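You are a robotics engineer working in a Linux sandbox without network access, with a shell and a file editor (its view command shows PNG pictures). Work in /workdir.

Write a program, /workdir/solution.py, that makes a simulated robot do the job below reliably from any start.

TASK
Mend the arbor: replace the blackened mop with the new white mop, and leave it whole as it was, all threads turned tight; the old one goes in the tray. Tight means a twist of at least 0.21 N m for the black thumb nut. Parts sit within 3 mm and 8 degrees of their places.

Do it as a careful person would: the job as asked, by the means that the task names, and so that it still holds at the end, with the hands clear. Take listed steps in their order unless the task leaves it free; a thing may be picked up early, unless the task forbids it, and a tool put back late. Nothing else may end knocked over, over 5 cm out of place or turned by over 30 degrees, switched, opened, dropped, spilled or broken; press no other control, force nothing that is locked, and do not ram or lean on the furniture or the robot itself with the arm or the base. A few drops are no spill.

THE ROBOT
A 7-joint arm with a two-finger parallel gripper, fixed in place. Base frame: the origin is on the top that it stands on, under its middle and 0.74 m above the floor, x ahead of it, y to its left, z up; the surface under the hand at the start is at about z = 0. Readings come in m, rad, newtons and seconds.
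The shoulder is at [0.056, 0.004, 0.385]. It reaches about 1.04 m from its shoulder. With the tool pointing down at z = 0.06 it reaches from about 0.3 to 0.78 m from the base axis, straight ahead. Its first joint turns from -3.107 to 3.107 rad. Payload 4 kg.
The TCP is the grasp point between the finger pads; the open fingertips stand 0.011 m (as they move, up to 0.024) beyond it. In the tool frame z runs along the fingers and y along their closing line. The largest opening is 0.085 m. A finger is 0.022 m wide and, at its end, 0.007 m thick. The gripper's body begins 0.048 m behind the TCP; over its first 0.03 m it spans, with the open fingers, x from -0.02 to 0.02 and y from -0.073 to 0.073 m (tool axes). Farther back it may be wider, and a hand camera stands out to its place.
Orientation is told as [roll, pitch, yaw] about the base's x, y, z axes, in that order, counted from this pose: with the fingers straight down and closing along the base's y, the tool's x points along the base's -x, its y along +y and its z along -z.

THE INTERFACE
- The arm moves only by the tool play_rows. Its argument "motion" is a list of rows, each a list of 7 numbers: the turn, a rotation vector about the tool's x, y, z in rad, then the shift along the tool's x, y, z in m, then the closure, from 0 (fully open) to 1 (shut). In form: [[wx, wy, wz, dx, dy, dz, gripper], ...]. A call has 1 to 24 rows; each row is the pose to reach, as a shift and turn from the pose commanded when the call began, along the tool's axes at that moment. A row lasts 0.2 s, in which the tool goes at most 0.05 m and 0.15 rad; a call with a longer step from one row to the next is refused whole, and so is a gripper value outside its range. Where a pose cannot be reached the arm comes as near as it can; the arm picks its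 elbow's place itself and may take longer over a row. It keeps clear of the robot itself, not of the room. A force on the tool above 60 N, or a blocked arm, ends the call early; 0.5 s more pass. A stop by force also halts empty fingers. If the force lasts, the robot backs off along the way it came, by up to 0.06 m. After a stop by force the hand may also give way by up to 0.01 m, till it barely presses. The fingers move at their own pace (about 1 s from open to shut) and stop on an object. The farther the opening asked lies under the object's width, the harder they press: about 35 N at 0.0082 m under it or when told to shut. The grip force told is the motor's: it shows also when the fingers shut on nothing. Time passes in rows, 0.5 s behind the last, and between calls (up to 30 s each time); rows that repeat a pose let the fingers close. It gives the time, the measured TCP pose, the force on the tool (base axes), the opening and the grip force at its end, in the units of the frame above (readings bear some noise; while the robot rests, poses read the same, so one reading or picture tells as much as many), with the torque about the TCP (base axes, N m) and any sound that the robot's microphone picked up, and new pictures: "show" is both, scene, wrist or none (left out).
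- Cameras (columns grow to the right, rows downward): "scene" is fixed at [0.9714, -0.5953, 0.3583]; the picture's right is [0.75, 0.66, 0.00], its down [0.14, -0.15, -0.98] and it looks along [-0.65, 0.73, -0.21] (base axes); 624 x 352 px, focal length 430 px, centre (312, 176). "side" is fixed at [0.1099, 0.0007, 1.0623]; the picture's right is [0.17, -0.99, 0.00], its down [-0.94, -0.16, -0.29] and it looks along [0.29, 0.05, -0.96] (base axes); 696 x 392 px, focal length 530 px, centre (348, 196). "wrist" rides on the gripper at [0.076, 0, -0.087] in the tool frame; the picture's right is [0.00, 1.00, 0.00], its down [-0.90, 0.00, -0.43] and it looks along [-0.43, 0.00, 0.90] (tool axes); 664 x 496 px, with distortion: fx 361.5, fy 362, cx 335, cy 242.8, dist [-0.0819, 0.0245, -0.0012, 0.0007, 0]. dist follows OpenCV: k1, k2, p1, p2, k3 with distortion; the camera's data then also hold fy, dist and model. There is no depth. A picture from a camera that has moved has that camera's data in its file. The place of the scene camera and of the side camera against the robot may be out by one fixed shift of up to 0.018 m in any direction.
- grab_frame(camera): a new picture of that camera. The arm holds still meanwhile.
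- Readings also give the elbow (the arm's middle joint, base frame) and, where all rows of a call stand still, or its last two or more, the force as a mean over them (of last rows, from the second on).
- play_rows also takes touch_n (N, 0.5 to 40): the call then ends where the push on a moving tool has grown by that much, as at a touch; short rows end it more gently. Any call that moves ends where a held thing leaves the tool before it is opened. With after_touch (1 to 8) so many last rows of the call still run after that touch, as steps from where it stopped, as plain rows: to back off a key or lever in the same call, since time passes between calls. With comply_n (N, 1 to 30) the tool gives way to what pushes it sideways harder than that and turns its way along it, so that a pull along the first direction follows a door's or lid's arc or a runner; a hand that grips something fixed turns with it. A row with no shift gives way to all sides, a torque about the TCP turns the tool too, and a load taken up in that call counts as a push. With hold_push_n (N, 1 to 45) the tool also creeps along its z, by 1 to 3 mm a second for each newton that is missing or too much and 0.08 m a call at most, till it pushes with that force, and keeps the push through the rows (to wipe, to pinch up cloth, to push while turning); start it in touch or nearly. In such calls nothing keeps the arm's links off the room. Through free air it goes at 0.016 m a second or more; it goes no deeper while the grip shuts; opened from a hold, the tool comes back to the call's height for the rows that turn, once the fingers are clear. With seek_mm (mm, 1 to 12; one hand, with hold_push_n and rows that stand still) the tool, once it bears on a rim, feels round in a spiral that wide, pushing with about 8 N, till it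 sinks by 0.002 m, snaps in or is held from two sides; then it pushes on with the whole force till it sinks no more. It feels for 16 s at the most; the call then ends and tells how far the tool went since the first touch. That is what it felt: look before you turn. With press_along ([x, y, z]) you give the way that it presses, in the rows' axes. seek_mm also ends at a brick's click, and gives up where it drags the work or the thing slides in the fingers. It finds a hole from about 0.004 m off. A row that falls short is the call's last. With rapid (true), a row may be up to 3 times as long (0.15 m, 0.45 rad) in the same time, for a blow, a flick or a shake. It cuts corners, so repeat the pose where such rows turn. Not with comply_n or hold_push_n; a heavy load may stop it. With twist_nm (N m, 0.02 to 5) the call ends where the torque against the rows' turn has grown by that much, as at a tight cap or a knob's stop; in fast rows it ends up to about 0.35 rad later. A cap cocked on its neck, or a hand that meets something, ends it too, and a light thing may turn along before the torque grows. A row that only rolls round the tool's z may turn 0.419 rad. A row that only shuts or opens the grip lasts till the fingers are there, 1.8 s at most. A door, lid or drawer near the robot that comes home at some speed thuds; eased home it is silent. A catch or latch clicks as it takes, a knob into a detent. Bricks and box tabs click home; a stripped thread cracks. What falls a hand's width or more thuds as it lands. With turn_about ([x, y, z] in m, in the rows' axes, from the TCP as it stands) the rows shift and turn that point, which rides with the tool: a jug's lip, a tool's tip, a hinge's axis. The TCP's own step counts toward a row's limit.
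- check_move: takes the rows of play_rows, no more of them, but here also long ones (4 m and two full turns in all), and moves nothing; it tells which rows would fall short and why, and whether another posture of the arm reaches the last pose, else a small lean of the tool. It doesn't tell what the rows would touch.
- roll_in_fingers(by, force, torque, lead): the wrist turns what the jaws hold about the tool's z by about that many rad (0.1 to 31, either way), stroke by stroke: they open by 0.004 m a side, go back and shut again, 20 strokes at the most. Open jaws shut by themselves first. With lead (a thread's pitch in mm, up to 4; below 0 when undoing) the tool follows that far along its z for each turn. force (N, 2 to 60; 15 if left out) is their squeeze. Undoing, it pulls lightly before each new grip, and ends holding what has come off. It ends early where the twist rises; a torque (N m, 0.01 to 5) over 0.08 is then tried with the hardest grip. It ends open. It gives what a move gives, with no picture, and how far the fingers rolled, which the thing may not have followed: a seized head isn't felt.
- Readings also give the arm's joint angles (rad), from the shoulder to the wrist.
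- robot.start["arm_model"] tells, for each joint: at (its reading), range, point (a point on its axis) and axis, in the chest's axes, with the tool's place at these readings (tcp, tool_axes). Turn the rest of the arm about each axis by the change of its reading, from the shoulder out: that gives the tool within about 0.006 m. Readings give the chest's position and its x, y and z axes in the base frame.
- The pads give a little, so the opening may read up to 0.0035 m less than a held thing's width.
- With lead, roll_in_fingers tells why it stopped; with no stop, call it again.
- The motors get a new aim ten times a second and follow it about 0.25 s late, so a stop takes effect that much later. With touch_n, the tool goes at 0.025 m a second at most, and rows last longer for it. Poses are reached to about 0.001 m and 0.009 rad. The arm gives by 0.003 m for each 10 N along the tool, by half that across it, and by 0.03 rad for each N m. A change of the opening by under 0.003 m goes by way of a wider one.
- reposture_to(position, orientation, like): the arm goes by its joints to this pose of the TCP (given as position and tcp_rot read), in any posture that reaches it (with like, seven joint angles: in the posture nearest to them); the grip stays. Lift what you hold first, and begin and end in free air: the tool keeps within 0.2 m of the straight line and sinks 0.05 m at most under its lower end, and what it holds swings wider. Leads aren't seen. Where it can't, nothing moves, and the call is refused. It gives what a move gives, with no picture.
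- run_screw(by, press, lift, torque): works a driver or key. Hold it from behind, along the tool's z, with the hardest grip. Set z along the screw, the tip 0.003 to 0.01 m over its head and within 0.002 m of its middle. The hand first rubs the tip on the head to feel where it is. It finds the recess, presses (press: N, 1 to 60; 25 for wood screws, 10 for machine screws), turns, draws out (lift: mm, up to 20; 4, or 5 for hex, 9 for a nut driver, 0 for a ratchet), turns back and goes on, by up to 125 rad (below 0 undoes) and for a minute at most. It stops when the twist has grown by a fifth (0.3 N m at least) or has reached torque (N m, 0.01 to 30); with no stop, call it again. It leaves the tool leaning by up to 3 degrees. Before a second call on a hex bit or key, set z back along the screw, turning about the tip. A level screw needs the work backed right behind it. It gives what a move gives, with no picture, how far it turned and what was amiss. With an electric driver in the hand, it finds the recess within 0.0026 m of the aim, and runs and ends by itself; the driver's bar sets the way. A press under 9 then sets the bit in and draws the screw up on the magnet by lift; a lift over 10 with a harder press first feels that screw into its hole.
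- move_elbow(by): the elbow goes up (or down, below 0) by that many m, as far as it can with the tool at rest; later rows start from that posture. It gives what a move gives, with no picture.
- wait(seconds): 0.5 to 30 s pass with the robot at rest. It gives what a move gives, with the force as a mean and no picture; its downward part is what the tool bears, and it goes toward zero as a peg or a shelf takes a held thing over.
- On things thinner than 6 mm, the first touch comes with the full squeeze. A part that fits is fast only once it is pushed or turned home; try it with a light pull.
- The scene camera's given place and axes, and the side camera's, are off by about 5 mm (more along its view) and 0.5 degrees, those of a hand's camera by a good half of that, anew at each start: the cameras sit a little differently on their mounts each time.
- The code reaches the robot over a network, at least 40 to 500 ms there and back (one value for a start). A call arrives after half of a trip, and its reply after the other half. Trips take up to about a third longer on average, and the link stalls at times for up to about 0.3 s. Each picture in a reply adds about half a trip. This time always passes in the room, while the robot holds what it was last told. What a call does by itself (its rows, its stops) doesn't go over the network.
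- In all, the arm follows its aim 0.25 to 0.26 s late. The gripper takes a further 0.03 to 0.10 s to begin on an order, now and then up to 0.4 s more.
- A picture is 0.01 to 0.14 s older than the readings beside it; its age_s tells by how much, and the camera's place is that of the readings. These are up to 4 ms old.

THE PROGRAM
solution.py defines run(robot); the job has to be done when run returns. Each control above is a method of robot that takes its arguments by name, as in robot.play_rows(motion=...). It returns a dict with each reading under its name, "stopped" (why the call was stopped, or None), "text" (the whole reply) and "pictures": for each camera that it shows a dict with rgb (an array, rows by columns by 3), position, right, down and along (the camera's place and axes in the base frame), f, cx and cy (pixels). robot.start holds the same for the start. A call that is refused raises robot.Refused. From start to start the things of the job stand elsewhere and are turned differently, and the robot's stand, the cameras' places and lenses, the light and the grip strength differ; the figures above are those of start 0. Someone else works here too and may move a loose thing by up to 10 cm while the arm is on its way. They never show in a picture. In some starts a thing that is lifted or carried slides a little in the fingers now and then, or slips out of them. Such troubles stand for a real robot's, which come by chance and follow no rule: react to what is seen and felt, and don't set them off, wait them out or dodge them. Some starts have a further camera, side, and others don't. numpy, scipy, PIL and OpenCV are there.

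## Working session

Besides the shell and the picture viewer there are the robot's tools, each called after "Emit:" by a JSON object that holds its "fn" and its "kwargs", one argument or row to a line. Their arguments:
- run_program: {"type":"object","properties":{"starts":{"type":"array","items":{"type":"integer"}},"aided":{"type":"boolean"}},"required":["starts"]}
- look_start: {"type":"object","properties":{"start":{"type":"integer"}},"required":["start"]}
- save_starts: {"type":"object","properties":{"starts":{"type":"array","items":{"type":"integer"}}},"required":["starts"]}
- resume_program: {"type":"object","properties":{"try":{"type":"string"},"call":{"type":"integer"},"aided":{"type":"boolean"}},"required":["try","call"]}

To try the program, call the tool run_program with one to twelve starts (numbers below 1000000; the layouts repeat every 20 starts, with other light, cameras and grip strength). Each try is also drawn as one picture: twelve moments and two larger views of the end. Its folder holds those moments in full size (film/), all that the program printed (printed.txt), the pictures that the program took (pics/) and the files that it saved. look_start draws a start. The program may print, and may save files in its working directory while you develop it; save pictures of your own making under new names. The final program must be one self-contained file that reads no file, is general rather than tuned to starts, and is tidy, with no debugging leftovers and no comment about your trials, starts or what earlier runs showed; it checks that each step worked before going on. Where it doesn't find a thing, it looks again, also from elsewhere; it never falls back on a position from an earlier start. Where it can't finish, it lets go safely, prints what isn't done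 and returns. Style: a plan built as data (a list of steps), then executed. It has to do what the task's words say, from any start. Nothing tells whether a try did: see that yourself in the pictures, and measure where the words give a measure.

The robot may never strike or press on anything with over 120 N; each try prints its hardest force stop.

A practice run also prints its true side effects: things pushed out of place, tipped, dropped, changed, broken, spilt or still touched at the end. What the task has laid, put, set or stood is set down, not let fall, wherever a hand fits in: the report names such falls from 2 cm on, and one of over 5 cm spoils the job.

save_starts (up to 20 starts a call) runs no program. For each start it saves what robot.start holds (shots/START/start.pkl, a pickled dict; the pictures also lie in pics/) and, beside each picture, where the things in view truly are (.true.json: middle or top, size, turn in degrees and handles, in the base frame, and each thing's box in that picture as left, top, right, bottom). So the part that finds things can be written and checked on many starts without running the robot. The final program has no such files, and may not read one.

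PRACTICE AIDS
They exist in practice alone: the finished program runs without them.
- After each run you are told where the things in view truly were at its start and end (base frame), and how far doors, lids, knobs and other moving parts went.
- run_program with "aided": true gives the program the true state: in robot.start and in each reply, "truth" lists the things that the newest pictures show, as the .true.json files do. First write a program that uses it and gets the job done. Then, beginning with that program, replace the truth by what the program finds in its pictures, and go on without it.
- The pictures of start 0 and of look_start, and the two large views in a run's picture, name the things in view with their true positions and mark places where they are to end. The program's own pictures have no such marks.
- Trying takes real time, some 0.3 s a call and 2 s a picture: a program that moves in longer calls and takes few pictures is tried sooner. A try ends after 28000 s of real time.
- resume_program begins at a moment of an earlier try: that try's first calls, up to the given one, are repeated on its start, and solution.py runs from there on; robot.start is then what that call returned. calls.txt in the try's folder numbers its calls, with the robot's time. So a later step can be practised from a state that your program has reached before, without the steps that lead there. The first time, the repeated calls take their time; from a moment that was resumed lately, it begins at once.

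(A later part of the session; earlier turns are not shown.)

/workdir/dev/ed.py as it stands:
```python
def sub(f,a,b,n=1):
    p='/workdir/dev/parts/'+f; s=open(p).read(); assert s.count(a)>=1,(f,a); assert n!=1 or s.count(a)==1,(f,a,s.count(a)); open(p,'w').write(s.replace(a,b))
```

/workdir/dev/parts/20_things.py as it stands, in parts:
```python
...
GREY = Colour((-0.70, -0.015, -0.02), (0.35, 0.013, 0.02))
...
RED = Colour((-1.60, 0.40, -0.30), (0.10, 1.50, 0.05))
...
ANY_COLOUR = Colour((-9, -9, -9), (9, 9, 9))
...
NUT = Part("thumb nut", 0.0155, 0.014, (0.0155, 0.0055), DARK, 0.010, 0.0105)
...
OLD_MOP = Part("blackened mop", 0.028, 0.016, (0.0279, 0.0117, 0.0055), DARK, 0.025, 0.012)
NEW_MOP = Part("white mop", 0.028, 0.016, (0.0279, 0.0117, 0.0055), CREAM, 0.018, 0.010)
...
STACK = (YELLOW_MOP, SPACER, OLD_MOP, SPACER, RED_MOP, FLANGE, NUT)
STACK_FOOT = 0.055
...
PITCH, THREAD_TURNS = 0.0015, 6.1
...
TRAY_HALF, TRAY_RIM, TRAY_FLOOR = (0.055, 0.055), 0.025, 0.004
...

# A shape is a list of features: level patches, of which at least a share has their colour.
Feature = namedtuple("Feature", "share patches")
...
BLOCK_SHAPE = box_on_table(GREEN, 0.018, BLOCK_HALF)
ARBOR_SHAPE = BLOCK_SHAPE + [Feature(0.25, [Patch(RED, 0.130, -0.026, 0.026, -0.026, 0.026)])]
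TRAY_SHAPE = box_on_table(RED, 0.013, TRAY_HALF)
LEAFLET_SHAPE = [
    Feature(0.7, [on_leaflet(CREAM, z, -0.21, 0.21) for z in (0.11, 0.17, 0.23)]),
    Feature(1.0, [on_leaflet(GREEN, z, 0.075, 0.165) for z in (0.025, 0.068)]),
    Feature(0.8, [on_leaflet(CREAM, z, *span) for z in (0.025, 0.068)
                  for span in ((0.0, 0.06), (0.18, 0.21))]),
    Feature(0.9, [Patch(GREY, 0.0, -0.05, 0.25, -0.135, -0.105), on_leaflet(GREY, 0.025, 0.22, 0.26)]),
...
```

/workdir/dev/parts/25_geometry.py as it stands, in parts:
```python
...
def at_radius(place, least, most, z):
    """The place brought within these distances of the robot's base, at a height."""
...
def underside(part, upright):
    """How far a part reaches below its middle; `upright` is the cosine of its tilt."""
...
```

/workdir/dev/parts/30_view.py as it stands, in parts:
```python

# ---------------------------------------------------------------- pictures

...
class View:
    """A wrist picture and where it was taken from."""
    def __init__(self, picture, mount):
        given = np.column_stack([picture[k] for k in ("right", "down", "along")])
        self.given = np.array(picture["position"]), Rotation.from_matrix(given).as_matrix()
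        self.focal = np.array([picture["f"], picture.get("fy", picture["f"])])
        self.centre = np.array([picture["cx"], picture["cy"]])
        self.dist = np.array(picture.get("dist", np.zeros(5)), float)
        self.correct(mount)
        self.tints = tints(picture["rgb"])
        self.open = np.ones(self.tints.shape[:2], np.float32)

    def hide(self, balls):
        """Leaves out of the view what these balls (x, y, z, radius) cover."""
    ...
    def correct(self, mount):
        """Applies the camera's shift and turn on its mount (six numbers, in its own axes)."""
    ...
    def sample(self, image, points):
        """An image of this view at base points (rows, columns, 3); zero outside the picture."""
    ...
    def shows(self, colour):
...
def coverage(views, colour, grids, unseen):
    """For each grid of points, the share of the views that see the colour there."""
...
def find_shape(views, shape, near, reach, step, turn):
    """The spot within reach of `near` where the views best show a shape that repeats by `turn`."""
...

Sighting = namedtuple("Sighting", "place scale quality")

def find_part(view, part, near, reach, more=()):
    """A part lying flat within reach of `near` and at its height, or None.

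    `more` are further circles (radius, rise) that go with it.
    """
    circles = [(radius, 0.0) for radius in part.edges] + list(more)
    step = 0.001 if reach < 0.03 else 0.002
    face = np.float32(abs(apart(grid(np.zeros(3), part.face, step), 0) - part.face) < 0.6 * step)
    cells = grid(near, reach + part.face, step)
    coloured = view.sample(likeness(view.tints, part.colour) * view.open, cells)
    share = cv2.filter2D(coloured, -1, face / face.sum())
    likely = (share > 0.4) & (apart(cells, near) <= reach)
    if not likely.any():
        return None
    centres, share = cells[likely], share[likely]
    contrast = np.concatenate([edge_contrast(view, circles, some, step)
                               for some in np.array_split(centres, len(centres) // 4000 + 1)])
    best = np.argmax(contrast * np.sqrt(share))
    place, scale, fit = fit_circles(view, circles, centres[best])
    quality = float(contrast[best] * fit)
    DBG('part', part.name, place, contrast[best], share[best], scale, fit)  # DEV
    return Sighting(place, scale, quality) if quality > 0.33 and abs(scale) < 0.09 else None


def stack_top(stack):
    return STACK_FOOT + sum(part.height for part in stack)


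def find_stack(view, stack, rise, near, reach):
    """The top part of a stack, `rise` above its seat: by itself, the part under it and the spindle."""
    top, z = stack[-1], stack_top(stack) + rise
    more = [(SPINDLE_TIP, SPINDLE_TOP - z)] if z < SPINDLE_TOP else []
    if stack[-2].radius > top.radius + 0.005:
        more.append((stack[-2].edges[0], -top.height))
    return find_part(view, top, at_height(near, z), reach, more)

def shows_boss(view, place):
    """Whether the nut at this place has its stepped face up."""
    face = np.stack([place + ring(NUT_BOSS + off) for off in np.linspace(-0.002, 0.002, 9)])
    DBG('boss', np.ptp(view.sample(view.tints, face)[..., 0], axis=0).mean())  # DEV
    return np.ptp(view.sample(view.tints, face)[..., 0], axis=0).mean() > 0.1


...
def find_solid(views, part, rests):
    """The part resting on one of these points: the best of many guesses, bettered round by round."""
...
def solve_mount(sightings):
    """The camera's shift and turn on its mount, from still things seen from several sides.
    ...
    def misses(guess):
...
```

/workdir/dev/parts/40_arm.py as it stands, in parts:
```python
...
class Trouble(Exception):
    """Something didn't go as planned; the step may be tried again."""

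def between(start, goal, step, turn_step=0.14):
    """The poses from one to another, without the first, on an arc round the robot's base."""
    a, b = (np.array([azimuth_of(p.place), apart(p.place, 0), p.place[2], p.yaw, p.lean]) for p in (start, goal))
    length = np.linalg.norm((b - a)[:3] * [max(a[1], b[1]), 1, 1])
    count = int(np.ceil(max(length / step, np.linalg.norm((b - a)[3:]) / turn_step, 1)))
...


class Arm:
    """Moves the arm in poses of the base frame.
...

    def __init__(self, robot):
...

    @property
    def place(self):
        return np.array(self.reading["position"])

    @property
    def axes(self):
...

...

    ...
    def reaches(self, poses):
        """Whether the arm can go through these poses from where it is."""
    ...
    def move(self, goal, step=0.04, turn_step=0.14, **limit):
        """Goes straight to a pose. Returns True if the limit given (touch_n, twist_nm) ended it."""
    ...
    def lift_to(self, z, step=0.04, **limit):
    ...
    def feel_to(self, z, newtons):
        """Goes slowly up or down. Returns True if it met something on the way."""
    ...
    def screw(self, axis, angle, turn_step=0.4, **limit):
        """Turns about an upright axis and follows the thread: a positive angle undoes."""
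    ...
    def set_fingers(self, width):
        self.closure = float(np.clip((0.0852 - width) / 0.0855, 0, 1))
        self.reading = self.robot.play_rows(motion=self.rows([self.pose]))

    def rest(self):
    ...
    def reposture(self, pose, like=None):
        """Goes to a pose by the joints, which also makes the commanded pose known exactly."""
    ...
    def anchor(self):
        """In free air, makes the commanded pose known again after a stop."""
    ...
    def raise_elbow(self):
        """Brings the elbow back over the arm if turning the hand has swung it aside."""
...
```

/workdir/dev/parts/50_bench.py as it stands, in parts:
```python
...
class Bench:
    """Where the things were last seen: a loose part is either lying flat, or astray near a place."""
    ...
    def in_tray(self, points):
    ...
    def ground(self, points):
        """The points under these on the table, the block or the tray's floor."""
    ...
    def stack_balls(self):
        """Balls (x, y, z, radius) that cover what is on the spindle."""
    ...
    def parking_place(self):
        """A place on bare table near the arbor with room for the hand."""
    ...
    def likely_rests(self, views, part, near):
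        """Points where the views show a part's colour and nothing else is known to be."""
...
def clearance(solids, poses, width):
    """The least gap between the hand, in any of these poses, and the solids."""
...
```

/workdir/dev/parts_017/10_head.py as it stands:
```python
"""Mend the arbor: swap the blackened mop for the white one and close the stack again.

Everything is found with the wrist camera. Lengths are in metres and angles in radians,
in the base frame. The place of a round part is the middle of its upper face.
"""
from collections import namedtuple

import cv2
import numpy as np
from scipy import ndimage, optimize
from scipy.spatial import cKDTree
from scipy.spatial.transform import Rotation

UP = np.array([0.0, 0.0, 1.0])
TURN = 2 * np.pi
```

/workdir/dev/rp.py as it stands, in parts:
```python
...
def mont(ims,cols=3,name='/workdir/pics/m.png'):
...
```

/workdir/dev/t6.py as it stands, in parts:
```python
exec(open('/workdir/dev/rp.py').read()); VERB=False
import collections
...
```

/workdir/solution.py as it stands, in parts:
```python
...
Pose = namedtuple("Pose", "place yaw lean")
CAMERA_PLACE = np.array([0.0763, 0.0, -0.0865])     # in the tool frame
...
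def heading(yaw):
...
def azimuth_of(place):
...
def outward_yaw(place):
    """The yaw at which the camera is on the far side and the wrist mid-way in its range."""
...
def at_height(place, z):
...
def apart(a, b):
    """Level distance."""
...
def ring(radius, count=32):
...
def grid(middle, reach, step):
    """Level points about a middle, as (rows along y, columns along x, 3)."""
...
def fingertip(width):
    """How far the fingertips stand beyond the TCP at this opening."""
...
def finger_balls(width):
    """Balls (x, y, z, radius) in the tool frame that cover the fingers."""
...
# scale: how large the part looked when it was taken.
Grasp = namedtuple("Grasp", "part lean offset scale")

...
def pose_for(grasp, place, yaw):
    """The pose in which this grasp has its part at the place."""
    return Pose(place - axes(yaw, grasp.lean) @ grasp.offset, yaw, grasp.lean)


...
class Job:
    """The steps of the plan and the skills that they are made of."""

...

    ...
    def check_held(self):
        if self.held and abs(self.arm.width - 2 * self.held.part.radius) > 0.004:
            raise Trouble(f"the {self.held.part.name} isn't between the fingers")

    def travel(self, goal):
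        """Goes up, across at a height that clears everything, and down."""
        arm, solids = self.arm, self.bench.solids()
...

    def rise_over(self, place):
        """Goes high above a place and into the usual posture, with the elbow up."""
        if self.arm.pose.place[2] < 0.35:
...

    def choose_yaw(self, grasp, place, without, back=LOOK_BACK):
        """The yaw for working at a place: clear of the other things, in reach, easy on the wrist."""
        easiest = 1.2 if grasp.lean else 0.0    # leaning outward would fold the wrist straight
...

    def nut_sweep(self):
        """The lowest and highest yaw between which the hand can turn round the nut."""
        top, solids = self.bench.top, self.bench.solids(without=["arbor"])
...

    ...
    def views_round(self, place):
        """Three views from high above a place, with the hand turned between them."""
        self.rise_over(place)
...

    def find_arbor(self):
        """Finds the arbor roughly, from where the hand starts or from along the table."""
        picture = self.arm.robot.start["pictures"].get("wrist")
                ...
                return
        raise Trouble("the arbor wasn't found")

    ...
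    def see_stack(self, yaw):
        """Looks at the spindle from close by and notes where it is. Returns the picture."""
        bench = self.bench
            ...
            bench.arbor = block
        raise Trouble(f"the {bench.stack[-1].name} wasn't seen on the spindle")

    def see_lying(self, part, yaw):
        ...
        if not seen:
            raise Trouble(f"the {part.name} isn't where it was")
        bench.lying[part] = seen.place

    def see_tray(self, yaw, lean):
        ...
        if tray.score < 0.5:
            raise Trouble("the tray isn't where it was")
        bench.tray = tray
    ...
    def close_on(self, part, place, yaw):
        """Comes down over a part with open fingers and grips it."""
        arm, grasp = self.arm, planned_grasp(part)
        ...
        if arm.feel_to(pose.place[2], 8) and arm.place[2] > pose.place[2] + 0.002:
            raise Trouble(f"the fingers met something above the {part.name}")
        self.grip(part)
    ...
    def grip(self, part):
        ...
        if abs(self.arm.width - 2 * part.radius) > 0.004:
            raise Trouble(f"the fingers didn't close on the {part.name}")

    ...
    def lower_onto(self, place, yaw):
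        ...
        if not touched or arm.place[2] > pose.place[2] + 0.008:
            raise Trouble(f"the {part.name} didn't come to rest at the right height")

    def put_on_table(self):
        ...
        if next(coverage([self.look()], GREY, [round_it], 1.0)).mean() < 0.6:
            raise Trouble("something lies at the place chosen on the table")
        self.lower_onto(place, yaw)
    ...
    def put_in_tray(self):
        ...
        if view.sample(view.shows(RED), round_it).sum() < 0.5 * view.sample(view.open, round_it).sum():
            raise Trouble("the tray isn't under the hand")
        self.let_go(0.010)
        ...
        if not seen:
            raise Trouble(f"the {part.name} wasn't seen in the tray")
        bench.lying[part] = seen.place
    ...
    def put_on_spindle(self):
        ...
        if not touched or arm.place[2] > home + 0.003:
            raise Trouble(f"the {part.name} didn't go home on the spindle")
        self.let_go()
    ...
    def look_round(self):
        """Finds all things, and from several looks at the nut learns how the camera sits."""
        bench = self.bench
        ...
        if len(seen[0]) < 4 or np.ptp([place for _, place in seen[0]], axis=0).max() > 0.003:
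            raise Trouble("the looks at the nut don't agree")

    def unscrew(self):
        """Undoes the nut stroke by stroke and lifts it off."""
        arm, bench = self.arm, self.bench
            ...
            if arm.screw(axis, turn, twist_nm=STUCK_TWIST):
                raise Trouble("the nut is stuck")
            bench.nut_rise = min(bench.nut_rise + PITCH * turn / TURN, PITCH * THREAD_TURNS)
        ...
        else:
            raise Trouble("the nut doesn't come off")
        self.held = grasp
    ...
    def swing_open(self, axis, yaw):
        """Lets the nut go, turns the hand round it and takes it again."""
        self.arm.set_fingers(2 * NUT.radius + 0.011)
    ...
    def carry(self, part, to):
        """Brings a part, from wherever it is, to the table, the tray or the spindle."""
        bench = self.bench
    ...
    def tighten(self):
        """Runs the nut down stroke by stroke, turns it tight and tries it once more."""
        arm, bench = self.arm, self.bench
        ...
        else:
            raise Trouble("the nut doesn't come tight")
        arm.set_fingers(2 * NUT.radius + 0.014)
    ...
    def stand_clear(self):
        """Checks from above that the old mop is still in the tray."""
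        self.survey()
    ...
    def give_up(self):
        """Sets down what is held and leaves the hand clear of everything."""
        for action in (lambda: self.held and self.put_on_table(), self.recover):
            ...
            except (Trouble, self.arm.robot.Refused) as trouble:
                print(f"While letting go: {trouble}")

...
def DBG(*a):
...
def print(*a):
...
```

```bash
cd /workdir && cat > dev/parts/60_job.py <<'E'


# ---------------------------------------------------------------- the job

SURVEY_HEIGHT = 0.42
HOVER = 0.21                # a held part passes over the spindle at this height of the TCP
LOW_LOOK = 0.09
LOOK_BACK = 0.045           # the hand stands back so far to see past what it holds
DEEP_LEAN = 0.6             # keeps the palm off the spindle while the fingers reach the old mop
LEANS = (-0.65, -0.3, 0.0, 0.3, 0.6, 0.95)      # at any of these the hand clears the table
LOWEST_ON_SPINDLE = 0.1175  # the upright palm meets the spindle at this height of the TCP
RUNNING_TWIST, FINAL_TWIST, PROOF_TWIST, STUCK_TWIST = 0.17, 0.36, 0.30, 0.7
TRIES = 8

# lean: of the hand when the part is level; offset: from the TCP to its place, in the tool's axes.
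Grasp = namedtuple("Grasp", "part lean offset")


def planned_grasp(part):
    if part is OLD_MOP:
        return Grasp(part, DEEP_LEAN, axes(0.0, DEEP_LEAN).T @ [-0.003, 0.0, -0.0083])
    return Grasp(part, 0.0, np.array([0.0, 0.0, fingertip(2 * part.radius) - part.bite]))


def pose_for(grasp, place, yaw):
    """The pose in which this grasp has its part at the place."""
    return Pose(place - axes(yaw, grasp.lean) @ grasp.offset, yaw, grasp.lean)


def pinch_pose(part, middle, floor, yaw, lean):
    """The pose with the pads at a part's middle, as far as their corners stay over the floor."""
    along = axes(yaw, lean)[:, 2]
    tip = middle + 0.005 * along
    short = max(floor + 0.002 + FINGER_HALF_WIDTH * abs(np.sin(lean)) - tip[2], 0.0)
    tip = tip + short * (UP - 0.5 * np.sign(lean) * heading(yaw))
    return Pose(tip - fingertip(2 * part.radius) * along, yaw, lean)


def look_pose(pose, z, back=LOOK_BACK):
    return pose._replace(place=at_height(pose.place + back * heading(pose.yaw), z))


class Job:
    """The steps of the plan and the skills that they are made of."""

    def __init__(self, robot):
        self.arm, self.bench = Arm(robot), Bench()
        self.mount = np.zeros(6)
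        self.held = None
        self.misses = Counter()

    # ---- moving and looking

    def look(self, picture=None):
        """A view without the fingers and what they hold."""
        balls = finger_balls(self.arm.width)
        if self.held:
            part = self.held.part
            middle = self.held.offset - self.arm.axes[2] * part.height / 2
            balls = np.vstack([balls, [*middle, np.hypot(part.radius, part.height / 2)]])
        balls[:, :3] = self.arm.place + balls[:, :3] @ self.arm.axes.T
        return View(picture or self.arm.picture(), self.mount).hide(balls)

    def grips(self, part):
        return abs(self.arm.width - 2 * part.radius) < 0.004

    def check_held(self):
        if self.held and not self.grips(self.held.part):
            raise Trouble(f"the {self.held.part.name} isn't between the fingers")

    def travel(self, goal):
        """Goes up, across at a height that clears everything, and down."""
        arm, solids = self.arm, self.bench.solids()
        for z in (HOVER, 0.28, 0.36):
            start, end = (look_pose(p, max(z, p.place[2]), 0.0) for p in (arm.pose, goal))
            ends = min(clearance(solids, [pose], arm.width) for pose in (start, end))
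            if clearance(solids, between(start, end, 0.02), arm.width) > min(ends - 0.003, 0.025):
                break
        for pose in (start, end, goal):
            if np.abs(np.hstack(pose) - np.hstack(arm.pose)).max() > 1e-4:
                arm.move(pose)
                self.check_held()
            if pose is start:
                arm.anchor()

    def rise_over(self, place):
        """Goes high above a place and into the usual posture, with the elbow up."""
        arm = self.arm
        if arm.pose.place[2] < HOVER - 0.01:
            arm.lift_to(HOVER)
        if arm.pose.place[2] < 0.34:
            arm.move(arm.pose._replace(place=at_radius(arm.pose.place, 0.33, 0.67, 0.35)))
        arm.reposture(Pose(at_radius(place, 0.42, 0.58, SURVEY_HEIGHT), outward_yaw(place), 0.0))

    def best_way(self, part, options):
        """The choice of the best option (gap, awkwardness, way, choice) that is free and in reach."""
        here = look_pose(self.arm.pose, max(HOVER, self.arm.pose.place[2]), 0.0)
        for gap, _, way, choice in sorted(options, key=lambda option: option[1] - option[0]):
            if gap > -0.005 and self.arm.reaches([here] + way):
                DBG('way', part.name, gap, way[-1].yaw - outward_yaw(way[-1].place), way[-1].lean)  # DEV
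                return choice
        raise Trouble(f"the hand has no room or reach for the {part.name}")

    def choose_yaw(self, grasp, place, without, back=LOOK_BACK):
        """The yaw for working at a place: clear of the other things, in reach, easy on the wrist."""
        easiest = 1.2 if grasp.lean else 0.0    # leaning outward would fold the wrist straight
        solids, width = self.bench.solids(without), 2 * grasp.part.radius + 0.02
        options = []
        for turn in np.linspace(-2.4, 2.4, 17):
            pose = pose_for(grasp, place, outward_yaw(place) + turn)
            way = [look_pose(pose, HOVER, back), look_pose(pose, HOVER, 0.0), pose]
            low = look_pose(pose, max(LOW_LOOK, pose.place[2]))
            gap = clearance(solids, way + [low] + between(way[1], pose, 0.02), width)
            options.append((min(gap, 0.03), 0.003 * abs(abs(turn) - easiest), way, pose.yaw))
        return self.best_way(grasp.part, options)

    def nut_sweep(self):
        """The lowest and highest yaw between which the hand can turn round the nut."""
        top, solids = at_height(self.bench.top, stack_top(STACK)), self.bench.solids(without=["arbor"])
        yaws = outward_yaw(top) + np.linspace(-2.25, 2.25, 31)
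        gaps = np.array([clearance(solids, [Pose(top + 0.012 * UP, yaw, 0.0)], 0.045) for yaw in yaws])
        runs = ndimage.label(gaps >= min(0.015, np.median(gaps)))[0]
        longest = yaws[runs == np.bincount(runs)[1:].argmax() + 1]
        return longest[0], longest[-1]

    # ---- finding things

    def views_round(self, place):
        """Three views from high above a place, with the hand turned between them."""
        self.rise_over(place)
        pose, views = self.arm.pose, []
        for turn in (0.0, -2.0, 2.0):
            self.arm.move(pose._replace(yaw=pose.yaw + turn), 1.0, 0.4)
            views.append(self.look())
        return views

    def find_arbor(self):
        """Finds the arbor roughly, from where the hand starts or from along the table."""
        picture = self.arm.robot.start["pictures"].get("wrist")
        for azimuth in (None, azimuth_of(self.arm.place), 0.3, 1.0, -0.5, 1.7, -1.2):
            if azimuth is not None:
                self.rise_over(0.55 * heading(azimuth))
            view = self.look(picture if azimuth is None else None)
            spot = find_shape([view], ARBOR_SHAPE, self.arm.place, 0.7, 0.007, np.pi)
            if spot.score > 0.25:
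                self.bench.arbor = spot
                return
        raise Trouble("the arbor wasn't found")

    def survey(self):
        """Finds the arbor, the tray, the leaflet and the lying parts; looks further afield if it must."""
        bench, views = self.bench, []
        centre, wanted = bench.arbor.place, list(bench.lying)
        for aside in (np.zeros(3), *ring(0.25, 4)):
            views += self.views_round(centre + aside)
            arbor = find_shape(views, BLOCK_SHAPE, bench.arbor.place, 0.16, 0.004, np.pi)
            tray = find_shape(views, TRAY_SHAPE, centre, 0.6, 0.006, TURN / 4)
            if arbor.score > 0.33 and tray.score > 0.4:
                bench.arbor, bench.tray = arbor, tray
                wanted = [part for part in wanted if not self.spot_part(views, part)]
                if not wanted:
                    break
        if bench.tray is not tray and not bench.overview:
            raise Trouble("the arbor and the tray weren't both found")
        if not bench.overview:
            leaflet = find_shape(views, LEAFLET_SHAPE, centre, 0.7, 0.01, TURN)
            bench.leaflet = leaflet if leaflet.score > 0.12 else None
        bench.overview = views
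        for part in wanted:
            bench.astray[part] = bench.lying.pop(part)
        if wanted:
            raise Trouble("not seen lying flat: " + ", ".join(part.name for part in wanted))

    def spot_part(self, views, part):
        """Looks in the views for a part lying flat, first near where it was last known to be."""
        bench = self.bench
        near = at_height(bench.lying[part], part.height)
        for reach in (0.14, 0.55):
            seen = [s for s in (find_part(view, part, near, reach) for view in views) if s]
            seen = [s for s in seen if apart(s.place, bench.arbor.place) > 0.05]
            agreeing = max(([s for s in seen if apart(s.place, one.place) < 0.014] for one in seen),
                           key=lambda group: sum(s.quality for s in group), default=[])
            if len(agreeing) > 1:
                place = np.mean([s.place for s in agreeing], axis=0)
                bench.lying[part] = place + TRAY_FLOOR * UP * bench.in_tray(place)
                return True
        return False

    def see_stack(self, yaw):
        """Looks at the spindle from close by and notes where it is. Returns the picture."""
        bench = self.bench
        for _ in range(3):
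            self.travel(look_pose(Pose(bench.top, yaw, 0.0), HOVER))
            picture = self.arm.picture()
            view = self.look(picture)
            seen = find_stack(view, bench.stack, bench.rise, bench.top, 0.02)
            if seen:
                bench.arbor = bench.arbor._replace(place=at_height(seen.place, 0))
                return picture
            block = find_shape([view], BLOCK_SHAPE, bench.top, 0.14, 0.004, np.pi)
            if block.score < 0.2 or apart(block.place, bench.top) < 0.015:
                break
            bench.arbor = block
        raise Trouble(f"the {bench.stack[-1].name} wasn't seen on the spindle")

    def see_lying(self, part, yaw):
        """Looks at a lying part from close by and notes where it is. Returns the view."""
        bench = self.bench
        pose = look_pose(Pose(bench.lying[part], yaw, 0.0), LOW_LOOK, 0.03)
        if apart(pose.place, self.arm.pose.place) < 0.06:
            self.arm.lift_to(LOW_LOOK, 0.02)
            self.arm.move(pose, 0.02)
        else:
            self.travel(pose)
        view = self.look().hide(bench.stack_balls())
        seen = find_part(view, part, bench.lying[part], 0.02)
        if not seen:
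            raise Trouble(f"the {part.name} isn't where it was")
        bench.lying[part] = seen.place
        return view

    def see_tray(self, yaw, lean):
        bench = self.bench
        self.travel(look_pose(Pose(bench.tray.place, yaw, lean), HOVER, 0.12))
        view = self.look()
        tray = find_shape([view], TRAY_SHAPE, bench.tray.place, 0.04, 0.002, TURN / 4)
        if tray.score < 0.5:
            raise Trouble("the tray isn't where it was")
        bench.tray = tray
        return view

    def see_held(self, picture):
        """The held part's place in the tool frame."""
        arm, part = self.arm, self.held.part._replace(colour=ANY_COLOUR)
        seen = find_part(View(picture, self.mount), part, arm.place + arm.axes @ self.held.offset, 0.012)
        if not seen:
            raise Trouble(f"the {part.name} doesn't sit square in the fingers")
        return CAMERA_PLACE + arm.axes.T @ (seen.place - picture["position"])

    # ---- taking

    def open_for(self, part):
        self.arm.closure = closure_for(2 * part.radius + 0.018)

    def grip(self, part):
        self.arm.set_fingers(2 * part.radius - 0.012)
        if not self.grips(part):
            raise Trouble(f"the fingers didn't close on the {part.name}")

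    def close_on(self, part, pose):
        """Comes down over a part with open fingers and grips it."""
        arm = self.arm
        arm.move(look_pose(pose, arm.pose.place[2], 0.0), 0.012)
        near = pose.place[2] + 0.05
        if ((arm.pose.place[2] > near + 0.01 and arm.lift_to(near, 0.012, touch_n=8))
                or (arm.feel_to(pose.place[2], 8) and arm.place[2] > pose.place[2] + 0.002)):
            raise Trouble(f"the fingers met something above the {part.name}")
        self.grip(part)

    def lift_held(self):
        if self.arm.feel_to(HOVER, LIFTING_PULL):
            raise Trouble(f"the {self.held.part.name} caught on something")
        self.check_held()

    def take_from_spindle(self, part):
        bench, grasp = self.bench, planned_grasp(part)
        yaw = self.choose_yaw(grasp, bench.top, without=["arbor"])
        self.open_for(part)
        self.see_stack(yaw)
        self.close_on(part, pose_for(grasp, bench.top, yaw))
        self.held = grasp
        bench.stack.pop()
        self.lift_held()

    def take_from_table(self, part):
        """Takes a lying part; where that fails twice, it first moves the part to a better place."""
        bench, grasp = self.bench, planned_grasp(part)
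        self.misses[part] += 1
        if self.misses[part] % 3 == 0:
            bench.astray[part] = bench.lying.pop(part)
            self.retrieve(part)
        yaw = self.choose_yaw(grasp, bench.lying[part], without=[part])
        self.open_for(part)
        self.see_lying(part, yaw)
        self.close_on(part, pose_for(grasp, bench.lying[part], yaw))
        self.held = grasp
        del bench.lying[part]
        self.held = grasp._replace(offset=self.see_held(self.arm.picture()))
        del self.misses[part]

    # ---- putting

    def let_go(self, gap=0.012):
        self.arm.set_fingers(2 * self.held.part.radius + gap)
        self.held = None

    def lower_onto(self, place, yaw):
        """Sets the held part down at a place, by touch."""
        arm, part = self.arm, self.held.part
        pose = pose_for(self.held, place + part.height * UP, yaw)
        arm.move(look_pose(pose, arm.pose.place[2], 0.0), 0.02)
        arm.lift_to(pose.place[2] + 0.035, 0.025)
        touched = arm.feel_to(pose.place[2] - 0.015, 3)
        self.check_held()
        if not touched or arm.place[2] > pose.place[2] + 0.018:
            raise Trouble(f"the {part.name} didn't come to rest at the right height")

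    def set_down(self):
        """Sets the held part down on a free place on the table."""
        bench, part = self.bench, self.held.part
        place = bench.parking_place()
        yaw = self.choose_yaw(self.held, place + part.height * UP, without=[])
        self.travel(look_pose(pose_for(self.held, place, yaw), LOW_LOOK))
        round_it = np.stack([place + ring(r) for r in np.linspace(0.005, part.radius + 0.015, 5)])
        if next(coverage([self.look()], GREY, [round_it], 1.0)).mean() < 0.6:
            raise Trouble("something lies at the place chosen on the table")
        self.lower_onto(place, yaw)
        self.let_go()
        bench.lying[part] = place + part.height * UP

    def put_on_table(self):
        part = self.held.part
        self.set_down()
        self.see_lying(part, self.arm.pose.yaw)

    def put_in_tray(self):
        bench, part, lean = self.bench, self.held.part, self.held.lean
        floor = at_height(bench.tray.place, TRAY_FLOOR)
        yaw = self.choose_yaw(self.held, floor + part.height * UP, without=["tray"], back=0.12)
        self.see_tray(yaw, lean)
        floor = at_height(bench.tray.place, TRAY_FLOOR)
        self.lower_onto(floor, yaw)
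        round_it = np.stack([floor + ring(r) for r in (0.040, 0.046)])
        view = self.look()
        if view.sample(view.shows(RED), round_it).sum() < 0.5 * view.sample(view.open, round_it).sum():
            raise Trouble("the tray isn't under the hand")
        self.let_go(0.010)
        bench.lying[part] = floor + part.height * UP
        self.arm.lift_to(LOW_LOOK, 0.012)
        seen = find_part(self.see_tray(yaw, lean), part, bench.lying[part], 0.028)
        if not seen:
            raise Trouble(f"the {part.name} wasn't seen in the tray")
        bench.lying[part] = seen.place
        self.rise_over(bench.arbor.place)

    def put_on_spindle(self):
        """Lines the held part up with the spindle by sight and slides it home by touch."""
        arm, bench, part = self.arm, self.bench, self.held.part
        seat = stack_top(bench.stack) + part.height + loose_rise(part)
        yaw = self.choose_yaw(self.held, at_height(bench.top, max(seat, 0.12)), without=["arbor"])
        slide = self.see_held(self.see_stack(yaw)) - self.held.offset
        DBG('hold', part.name, self.held.offset * 1e3, (self.held.offset + slide) * 1e3, (self.held.offset + slide / 2) * 1e3)  # DEV
        if np.linalg.norm(slide) > 0.0014:
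            raise Trouble(f"the {part.name} has slid in the fingers")
        pose = pose_for(self.held._replace(offset=self.held.offset + slide / 2), at_height(bench.top, seat), yaw)
        home = max(pose.place[2], LOWEST_ON_SPINDLE)
        arm.move(look_pose(pose, HOVER, 0.0), 0.006)
        for push, *arguments in ((arm.feel_to, home - 0.008, 5), (arm.feel_to, home - 0.008, 9),
                                 (arm.seek, 2), (arm.seek, 4)):
            if arm.place[2] > home + 0.005:
                push(*arguments)
        self.check_held()
        if not -0.007 < arm.place[2] - home <= 0.005:
            raise Trouble(f"the {part.name} didn't go home on the spindle")
        self.let_go()
        bench.push(part)
        arm.lift_to(HOVER, 0.02)
        self.see_stack(yaw)

    # ---- the steps of the plan

    def look_round(self):
        """Finds all things, and from several looks at the nut learns how the camera sits."""
        bench = self.bench
        if not bench.overview:
            self.find_arbor()
            bench.lying[NEW_MOP] = bench.arbor.place
            self.survey()
        low, high = self.nut_sweep()
        views = list(bench.overview)
        for yaw in (high, (low + high) / 2, low):
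            views.append(self.look(self.see_stack(yaw)))
            if low < yaw < high:
                self.arm.raise_elbow()
        for _ in range(2):
            nut = [(view, find_stack(view, STACK, 0.0, bench.top, 0.015)) for view in views]
            mop = [(view, find_part(view, NEW_MOP, bench.lying[NEW_MOP], 0.015)) for view in views]
            seen = [[(view, s.place) for view, s in each if s] for each in (nut, mop)]
            if len(seen[0]) < 4:
                raise Trouble("the nut wasn't seen from enough sides")
            self.mount = solve_mount([each for each in seen if len(each) > 1])
            for view in views:
                view.correct(self.mount)
        DBG('mount', self.mount * 1e3, [len(each) for each in seen], np.ptp([p for _, p in seen[0]], axis=0) * 1e3)  # DEV
        if np.ptp([place for _, place in seen[0]], axis=0).max() > 0.003:
            raise Trouble("the looks at the nut don't agree")

    def take_nut(self, yaw):
        """Grips the nut on the spindle."""
        self.open_for(NUT)
        self.see_stack(yaw)
        self.close_on(NUT, pose_for(planned_grasp(NUT), self.bench.top, yaw))

    def swing_open(self, yaw):
        """Lets the nut go, turns the hand round it and takes it again."""
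        self.arm.set_fingers(2 * NUT.radius + 0.011)
        z = max(self.arm.pose.place[2], stack_top(STACK) + planned_grasp(NUT).offset[2])
        self.arm.move(Pose(at_height(self.bench.top, z), yaw, 0.0), 1.0, 0.4)
        self.grip(NUT)

    def unscrew(self):
        """Undoes the nut stroke by stroke and lifts it off."""
        arm, bench = self.arm, self.bench
        if NUT not in bench.stack:
            return
        low, high = self.nut_sweep()
        self.take_nut(low)
        angle = (THREAD_TURNS + 0.35 - bench.nut_rise / PITCH) * TURN
        strokes = int(np.ceil(angle / (high - low)))
        for done in range(1, strokes + 8):
            turn = angle / strokes if done <= strokes else high - low
            if arm.screw(bench.top, turn, twist_nm=STUCK_TWIST):
                raise Trouble("the nut is stuck")
            bench.nut_rise = min(bench.nut_rise + PITCH * turn / TURN, loose_rise(NUT))
            if done >= strokes:
                z = arm.pose.place[2]
                if not arm.feel_to(z + 0.006, 6):
                    break
                arm.lift_to(z, 0.002)
            self.swing_open(low)
        else:
            raise Trouble("the nut doesn't come off")
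        self.held = planned_grasp(NUT)
        bench.stack.pop()
        self.lift_held()

    def carry(self, part, to):
        """Brings a part, from wherever it is, to the table, the tray or the spindle."""
        bench = self.bench
        if part in bench.lying:
            if to == ("tray" if bench.in_tray(bench.lying[part]) else "table"):
                return
            self.take_from_table(part)
        elif to == "spindle":
            self.see_stack(np.mean(self.nut_sweep()))
            return
        elif not self.held:
            self.take_from_spindle(part)
        {"table": self.put_on_table, "tray": self.put_in_tray, "spindle": self.put_on_spindle}[to]()

    def tighten(self):
        """Runs the nut down stroke by stroke, turns it tight and tries it once more."""
        arm, bench = self.arm, self.bench
        if NUT in bench.lying:
            self.carry(NUT, "spindle")
        low, high = self.nut_sweep()
        self.take_nut(high)
        arm.lift_to(arm.pose.place[2] - 0.0007)
        for _ in range(int((THREAD_TURNS + 4) * TURN / (high - low))):
            z, seated = arm.pose.place[2], arm.screw(bench.top, low - arm.pose.yaw, twist_nm=RUNNING_TWIST)
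            bench.nut_rise = max(bench.nut_rise + arm.pose.place[2] - z, 0.0)
            if seated:
                if arm.pose.yaw < low + 1.2:
                    self.swing_open(low + 1.2)
                if (arm.screw(bench.top, -1.0, 0.03, twist_nm=FINAL_TWIST)
                        and arm.screw(bench.top, -0.15, 0.02, twist_nm=PROOF_TWIST)):
                    break
            self.swing_open(high)
        else:
            raise Trouble("the nut doesn't come tight")
        arm.set_fingers(2 * NUT.radius + 0.014)
        arm.lift_to(HOVER, 0.02)
        DBG('tight', bench.nut_rise)  # DEV
        if bench.nut_rise > 2 * PITCH:
            self.unscrew()
            raise Trouble("the nut bound before it was down")
        bench.nut_rise = 0.0
        self.see_stack((low + high) / 2)

    def stand_clear(self):
        """Checks from above that the old mop is still in the tray."""
        self.survey()
        self.carry(OLD_MOP, "tray")

    # ---- after trouble

    def free_hand(self):
        """Lifts the hand clear. A part that has slipped out, or doesn't come along, is astray."""
        arm = self.arm
        arm.rest()
        low = arm.pose.place[2] < HOVER - 0.001
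        if self.held:
            if self.grips(self.held.part) and not (low and arm.feel_to(HOVER, LIFTING_PULL)):
                return
            self.bench.astray[self.held.part], self.held = arm.place, None
        arm.set_fingers(arm.width + 0.012)
        if low:
            arm.feel_to(HOVER, 25)

    def recover(self):
        """Empties the hand, looks at everything again and lays out what has gone astray."""
        bench = self.bench
        self.free_hand()
        if not bench.overview:
            return
        for part, place in list(bench.astray.items()):
            if apart(place, bench.top) < 0.12 and self.fell_on_spindle(part):
                bench.push(part)
                del bench.astray[part]
        self.survey()
        if self.held:
            self.put_on_table()
        for part in list(bench.astray):
            self.retrieve(part)

    def fell_on_spindle(self, part):
        bench = self.bench
        self.open_for(part)
        self.travel(look_pose(Pose(bench.top, np.mean(self.nut_sweep()), 0.0), HOVER))
        seen = find_stack(self.look(), bench.stack + [part], loose_rise(part), bench.top, 0.01)
        return seen is not None and seen.quality > 0.38

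    def search_for(self, part):
        """Finds an astray part from high above, in wider and wider looks, and then from close by."""
        bench, near = self.bench, self.bench.astray[part]
        for aside in (np.zeros(3), *ring(0.3, 4)):
            views = [view.hide(bench.stack_balls()) for view in self.views_round(near + aside)]
            rests = bench.likely_rests(views, part, self.arm.place)
            for _ in range(3):
                guess = find_solid(views, part, rests) if len(rests) else None
                if guess is None or guess.score < 0.22:
                    break
                solid = self.see_solid(part, guess.middle)
                if solid:
                    return solid
                rests = rests[apart(rests, guess.middle) > 0.02]
        raise Trouble(f"the {part.name} wasn't found")

    def see_solid(self, part, near):
        """A part near a place in whatever attitude, from three close looks; or None."""
        bench = self.bench
        poses = [Pose(at_radius(near, 0.40, 0.66, 0.26), outward_yaw(near) + turn, 0.0) for turn in (1.6, 0, -1.6)]
        if clearance(bench.solids(), between(poses[0], poses[-1], 1.0), self.arm.width) < 0.02:
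            poses = [look_pose(pose, 0.34, 0.0) for pose in poses]
        views = []
        for pose in poses:
            self.travel(pose)
            views.append(self.look().hide(bench.stack_balls()))
        solid = find_solid(views, part, bench.ground(grid(near, 0.018, 0.002)).reshape(-1, 3))
        if solid.score < 0.28:
            return None
        return solid._replace(pole=UP) if solid.pole[2] > 0.95 else solid

    def take_astray(self, part, solid):
        """Grips a part across its diameter, so that a new lean of the hand turns its pole upward."""
        arm, bench, (middle, pole, _) = self.arm, self.bench, solid
        solids, options = bench.solids(), []
        floor = max(middle[2] - underside(part, pole[2]), bench.ground(middle)[2])
        turns = (azimuth_of(pole) - azimuth_of(middle) + np.arange(24) * TURN / 24) % TURN - np.pi
        for turn, lean in product(turns[abs(turns) < 2.5], LEANS):
            pose = pinch_pose(part, middle, floor, outward_yaw(middle) + turn, lean)
            if abs(pole @ heading(pose.yaw + TURN / 4)) < 0.2:
                tilt = np.arctan2(pole @ heading(pose.yaw), pole[2])
                wanted = lean - np.clip(tilt, -TURN / 4, TURN / 4)
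                release = np.clip(wanted, LEANS[0], LEANS[-1])
                way = [look_pose(pose, HOVER, 0.0), pose]
                gap = clearance(solids, between(*way, 0.02), 2 * part.radius + 0.018)
                awkward = 0.015 * abs(wanted - release) + 0.003 * abs(lean) + 0.001 * abs(abs(turn) - 1.2)
                options.append((min(gap, 0.015), awkward, way, (pose, release, tilt + release - lean)))
        pose, release, tilt = self.best_way(part, options)
        DBG('astray', pose.place, pose.yaw, pose.lean, release, tilt)  # DEV
        self.open_for(part)
        self.travel(look_pose(pose, HOVER, 0.0))
        self.close_on(part, pose)
        rise = (part.height - underside(part, np.cos(tilt))) * axes(0.0, release)[2]
        self.held = Grasp(part, release, arm.axes.T @ (middle - arm.place) + rise)
        del bench.astray[part]
        self.lift_held()

    def retrieve(self, part):
        """Finds an astray part and lays it flat on a free place, the nut with its step down."""
        arm, bench = self.arm, self.bench
        solid = self.search_for(part)
        if part is OLD_MOP and solid.pole is UP and bench.in_tray(solid.middle):
            bench.lying[part] = solid.middle + part.height / 2 * UP
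            del bench.astray[part]
            return
        for _ in range(5):
            self.take_astray(part, solid)
            pole = arm.axes.T @ solid.pole
            self.set_down()
            pole = arm.axes @ pole
            if pole[2] > 0.85:
                view = self.see_lying(part, arm.pose.yaw)
                if part is not NUT or not shows_boss(view, bench.lying[part]):
                    return
                pole = -UP
            bench.astray[part] = bench.lying.pop(part)
            arm.lift_to(LOW_LOOK, 0.012)
            self.rise_over(bench.astray[part])
            solid = self.see_solid(part, bench.astray[part])
            if solid is None:
                break
            solid = solid._replace(pole=np.copysign(1, solid.pole @ pole) * solid.pole)
        raise Trouble(f"the {part.name} doesn't lie right")

    def give_up(self):
        """Sets down what is held and leaves the hand clear of everything."""
        for action in (self.free_hand, lambda: self.held and self.set_down(), self.free_hand):
            try:
                action()
            except (Trouble, self.arm.robot.Refused) as trouble:
                print(f"While letting go: {trouble}")
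E
cat > /tmp/e2.py <<'E'
exec(open('/workdir/dev/ed.py').read())
sub('10_head.py','from collections import namedtuple\n','from collections import Counter, namedtuple\nfrom itertools import product\n')
sub('60_job.py','TRIES = 8\n','LIFTING_PULL = 9            # more than this, in newtons, means that a part has caught\nTRIES = 8\n')
sub('30_view.py','.mean() > 0.1\n','.mean() > 0.08\n')
sub('30_view.py','''def stack_top(stack):
    return STACK_FOOT + sum(part.height for part in stack)


''','')
sub('20_things.py','''# A shape is a list of features''','''
def stack_top(stack):
    return STACK_FOOT + sum(part.height for part in stack)


def loose_rise(part):
    """How far above its seat a part rests when it is only slid onto the spindle."""
    return PITCH * THREAD_TURNS if part is NUT else 0.0


# A shape is a list of features''')
sub('40_arm.py','''        self.closure = float(np.clip((0.0852 - width) / 0.0855, 0, 1))
''','''        self.closure = closure_for(width)
''')
sub('40_arm.py','''def between(start''','''def closure_for(width):
    return float(np.clip((0.0852 - width) / 0.0855, 0, 1))


def between(start''')
sub('50_bench.py','''    @property
    def rise(self):
        """How far the top part of the stack is above its seat."""
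        return self.nut_rise if self.stack[-1] is NUT else 0.0
''','''    def push(self, part):
        """Notes that a part has been slid onto the spindle."""
        self.stack.append(part)
        self.nut_rise = loose_rise(part)

    @property
    def rise(self):
        """How far the top part of the stack is above its seat."""
        return self.nut_rise if self.stack[-1] is NUT else 0.0
''')
sub('30_view.py','''Sighting = namedtuple("Sighting", "place scale quality")''','''Sighting = namedtuple("Sighting", "place quality")''')
sub('30_view.py','Sighting(place, scale, quality)','Sighting(place, quality)')
E
python /tmp/e2.py; dev/build.sh dev; python -m pyflakes solution.py 2>/dev/null | head
```

```text
1388 solution.py
```

```bash
cd /workdir && cat > /tmp/e3.py <<'E'
exec(open('/workdir/dev/ed.py').read())
sub('60_job.py','''            if arbor.score > 0.33 and tray.score > 0.4:
                bench.arbor, bench.tray = arbor, tray
                wanted = [part for part in wanted if not self.spot_part(views, part)]
                if not wanted:
                    break
        if bench.tray is not tray and not bench.overview:
''','''            found = arbor.score > 0.33 and tray.score > 0.4
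            if found:
                bench.arbor, bench.tray = arbor, tray
                wanted = [part for part in wanted if not self.spot_part(views, part)]
                if not wanted:
                    break
        if not found:
''')
sub('60_job.py','solid.pole is UP and','solid.pole[2] > 0.95 and')
sub('60_job.py','''        """Lifts the hand clear. A part that has slipped out, or doesn't come along, is astray."""
        arm = self.arm
        arm.rest()
        low = arm.pose.place[2] < HOVER - 0.001
        if self.held:
            if self.grips(self.held.part) and not (low and arm.feel_to(HOVER, LIFTING_PULL)):
                return
            self.bench.astray[self.held.part], self.held = arm.place, None
        arm.set_fingers(arm.width + 0.012)
        if low:
            arm.feel_to(HOVER, 25)
''','''        """Lifts the hand clear. A part that has slipped out, or doesn't come along, is astray."""
        arm = self.arm
        arm.rest()
        low = arm.pose.place[2] < HOVER - 0.001
        if self.held and self.grips(self.held.part):
            if not (low and arm.feel_to(HOVER, LIFTING_PULL)):
                return
            self.let_down()
        elif self.held:
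            self.bench.astray[self.held.part], self.held = arm.place, None
            arm.set_fingers(arm.width + 0.012)
        else:
            arm.set_fingers(arm.width + 0.006)
        if low:
            arm.feel_to(HOVER, 25)

    def let_down(self):
        """Lowers the held part onto whatever is under it and lets it go."""
        self.arm.feel_to(0.0, 5)
        self.bench.astray[self.held.part] = self.arm.place
        self.let_go()
''')
sub('60_job.py','''        for action in (self.free_hand, lambda: self.held and self.set_down(), self.free_hand):
            try:
                action()
''','''        for action in (self.free_hand, self.set_down, self.let_down, self.free_hand):
            try:
                if self.held or action == self.free_hand:
                    action()
''')
E
python /tmp/e3.py; python - <<'E'
exec(open('/workdir/dev/rp.py').read())
import os
ims=[]
for s in range(20):
    fs=glob.glob('/workdir/shots/%d/pics/*scene.png'%s)+glob.glob('/workdir/shots/%d/pics/*scene.png'%(s+20))
    if not fs: fs=glob.glob('/workdir/runs/*_start%d/pics/*scene.png'%s)
    im=cv2.imread(fs[0])[...,::-1]; im=cv2.resize(im,(400,226)).copy(); cv2.putText(im,str(s),(5,20),0,.7,(255,255,0),2); ims.append(im)
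mont(ims,4)
E
```

```text
(no output)
```

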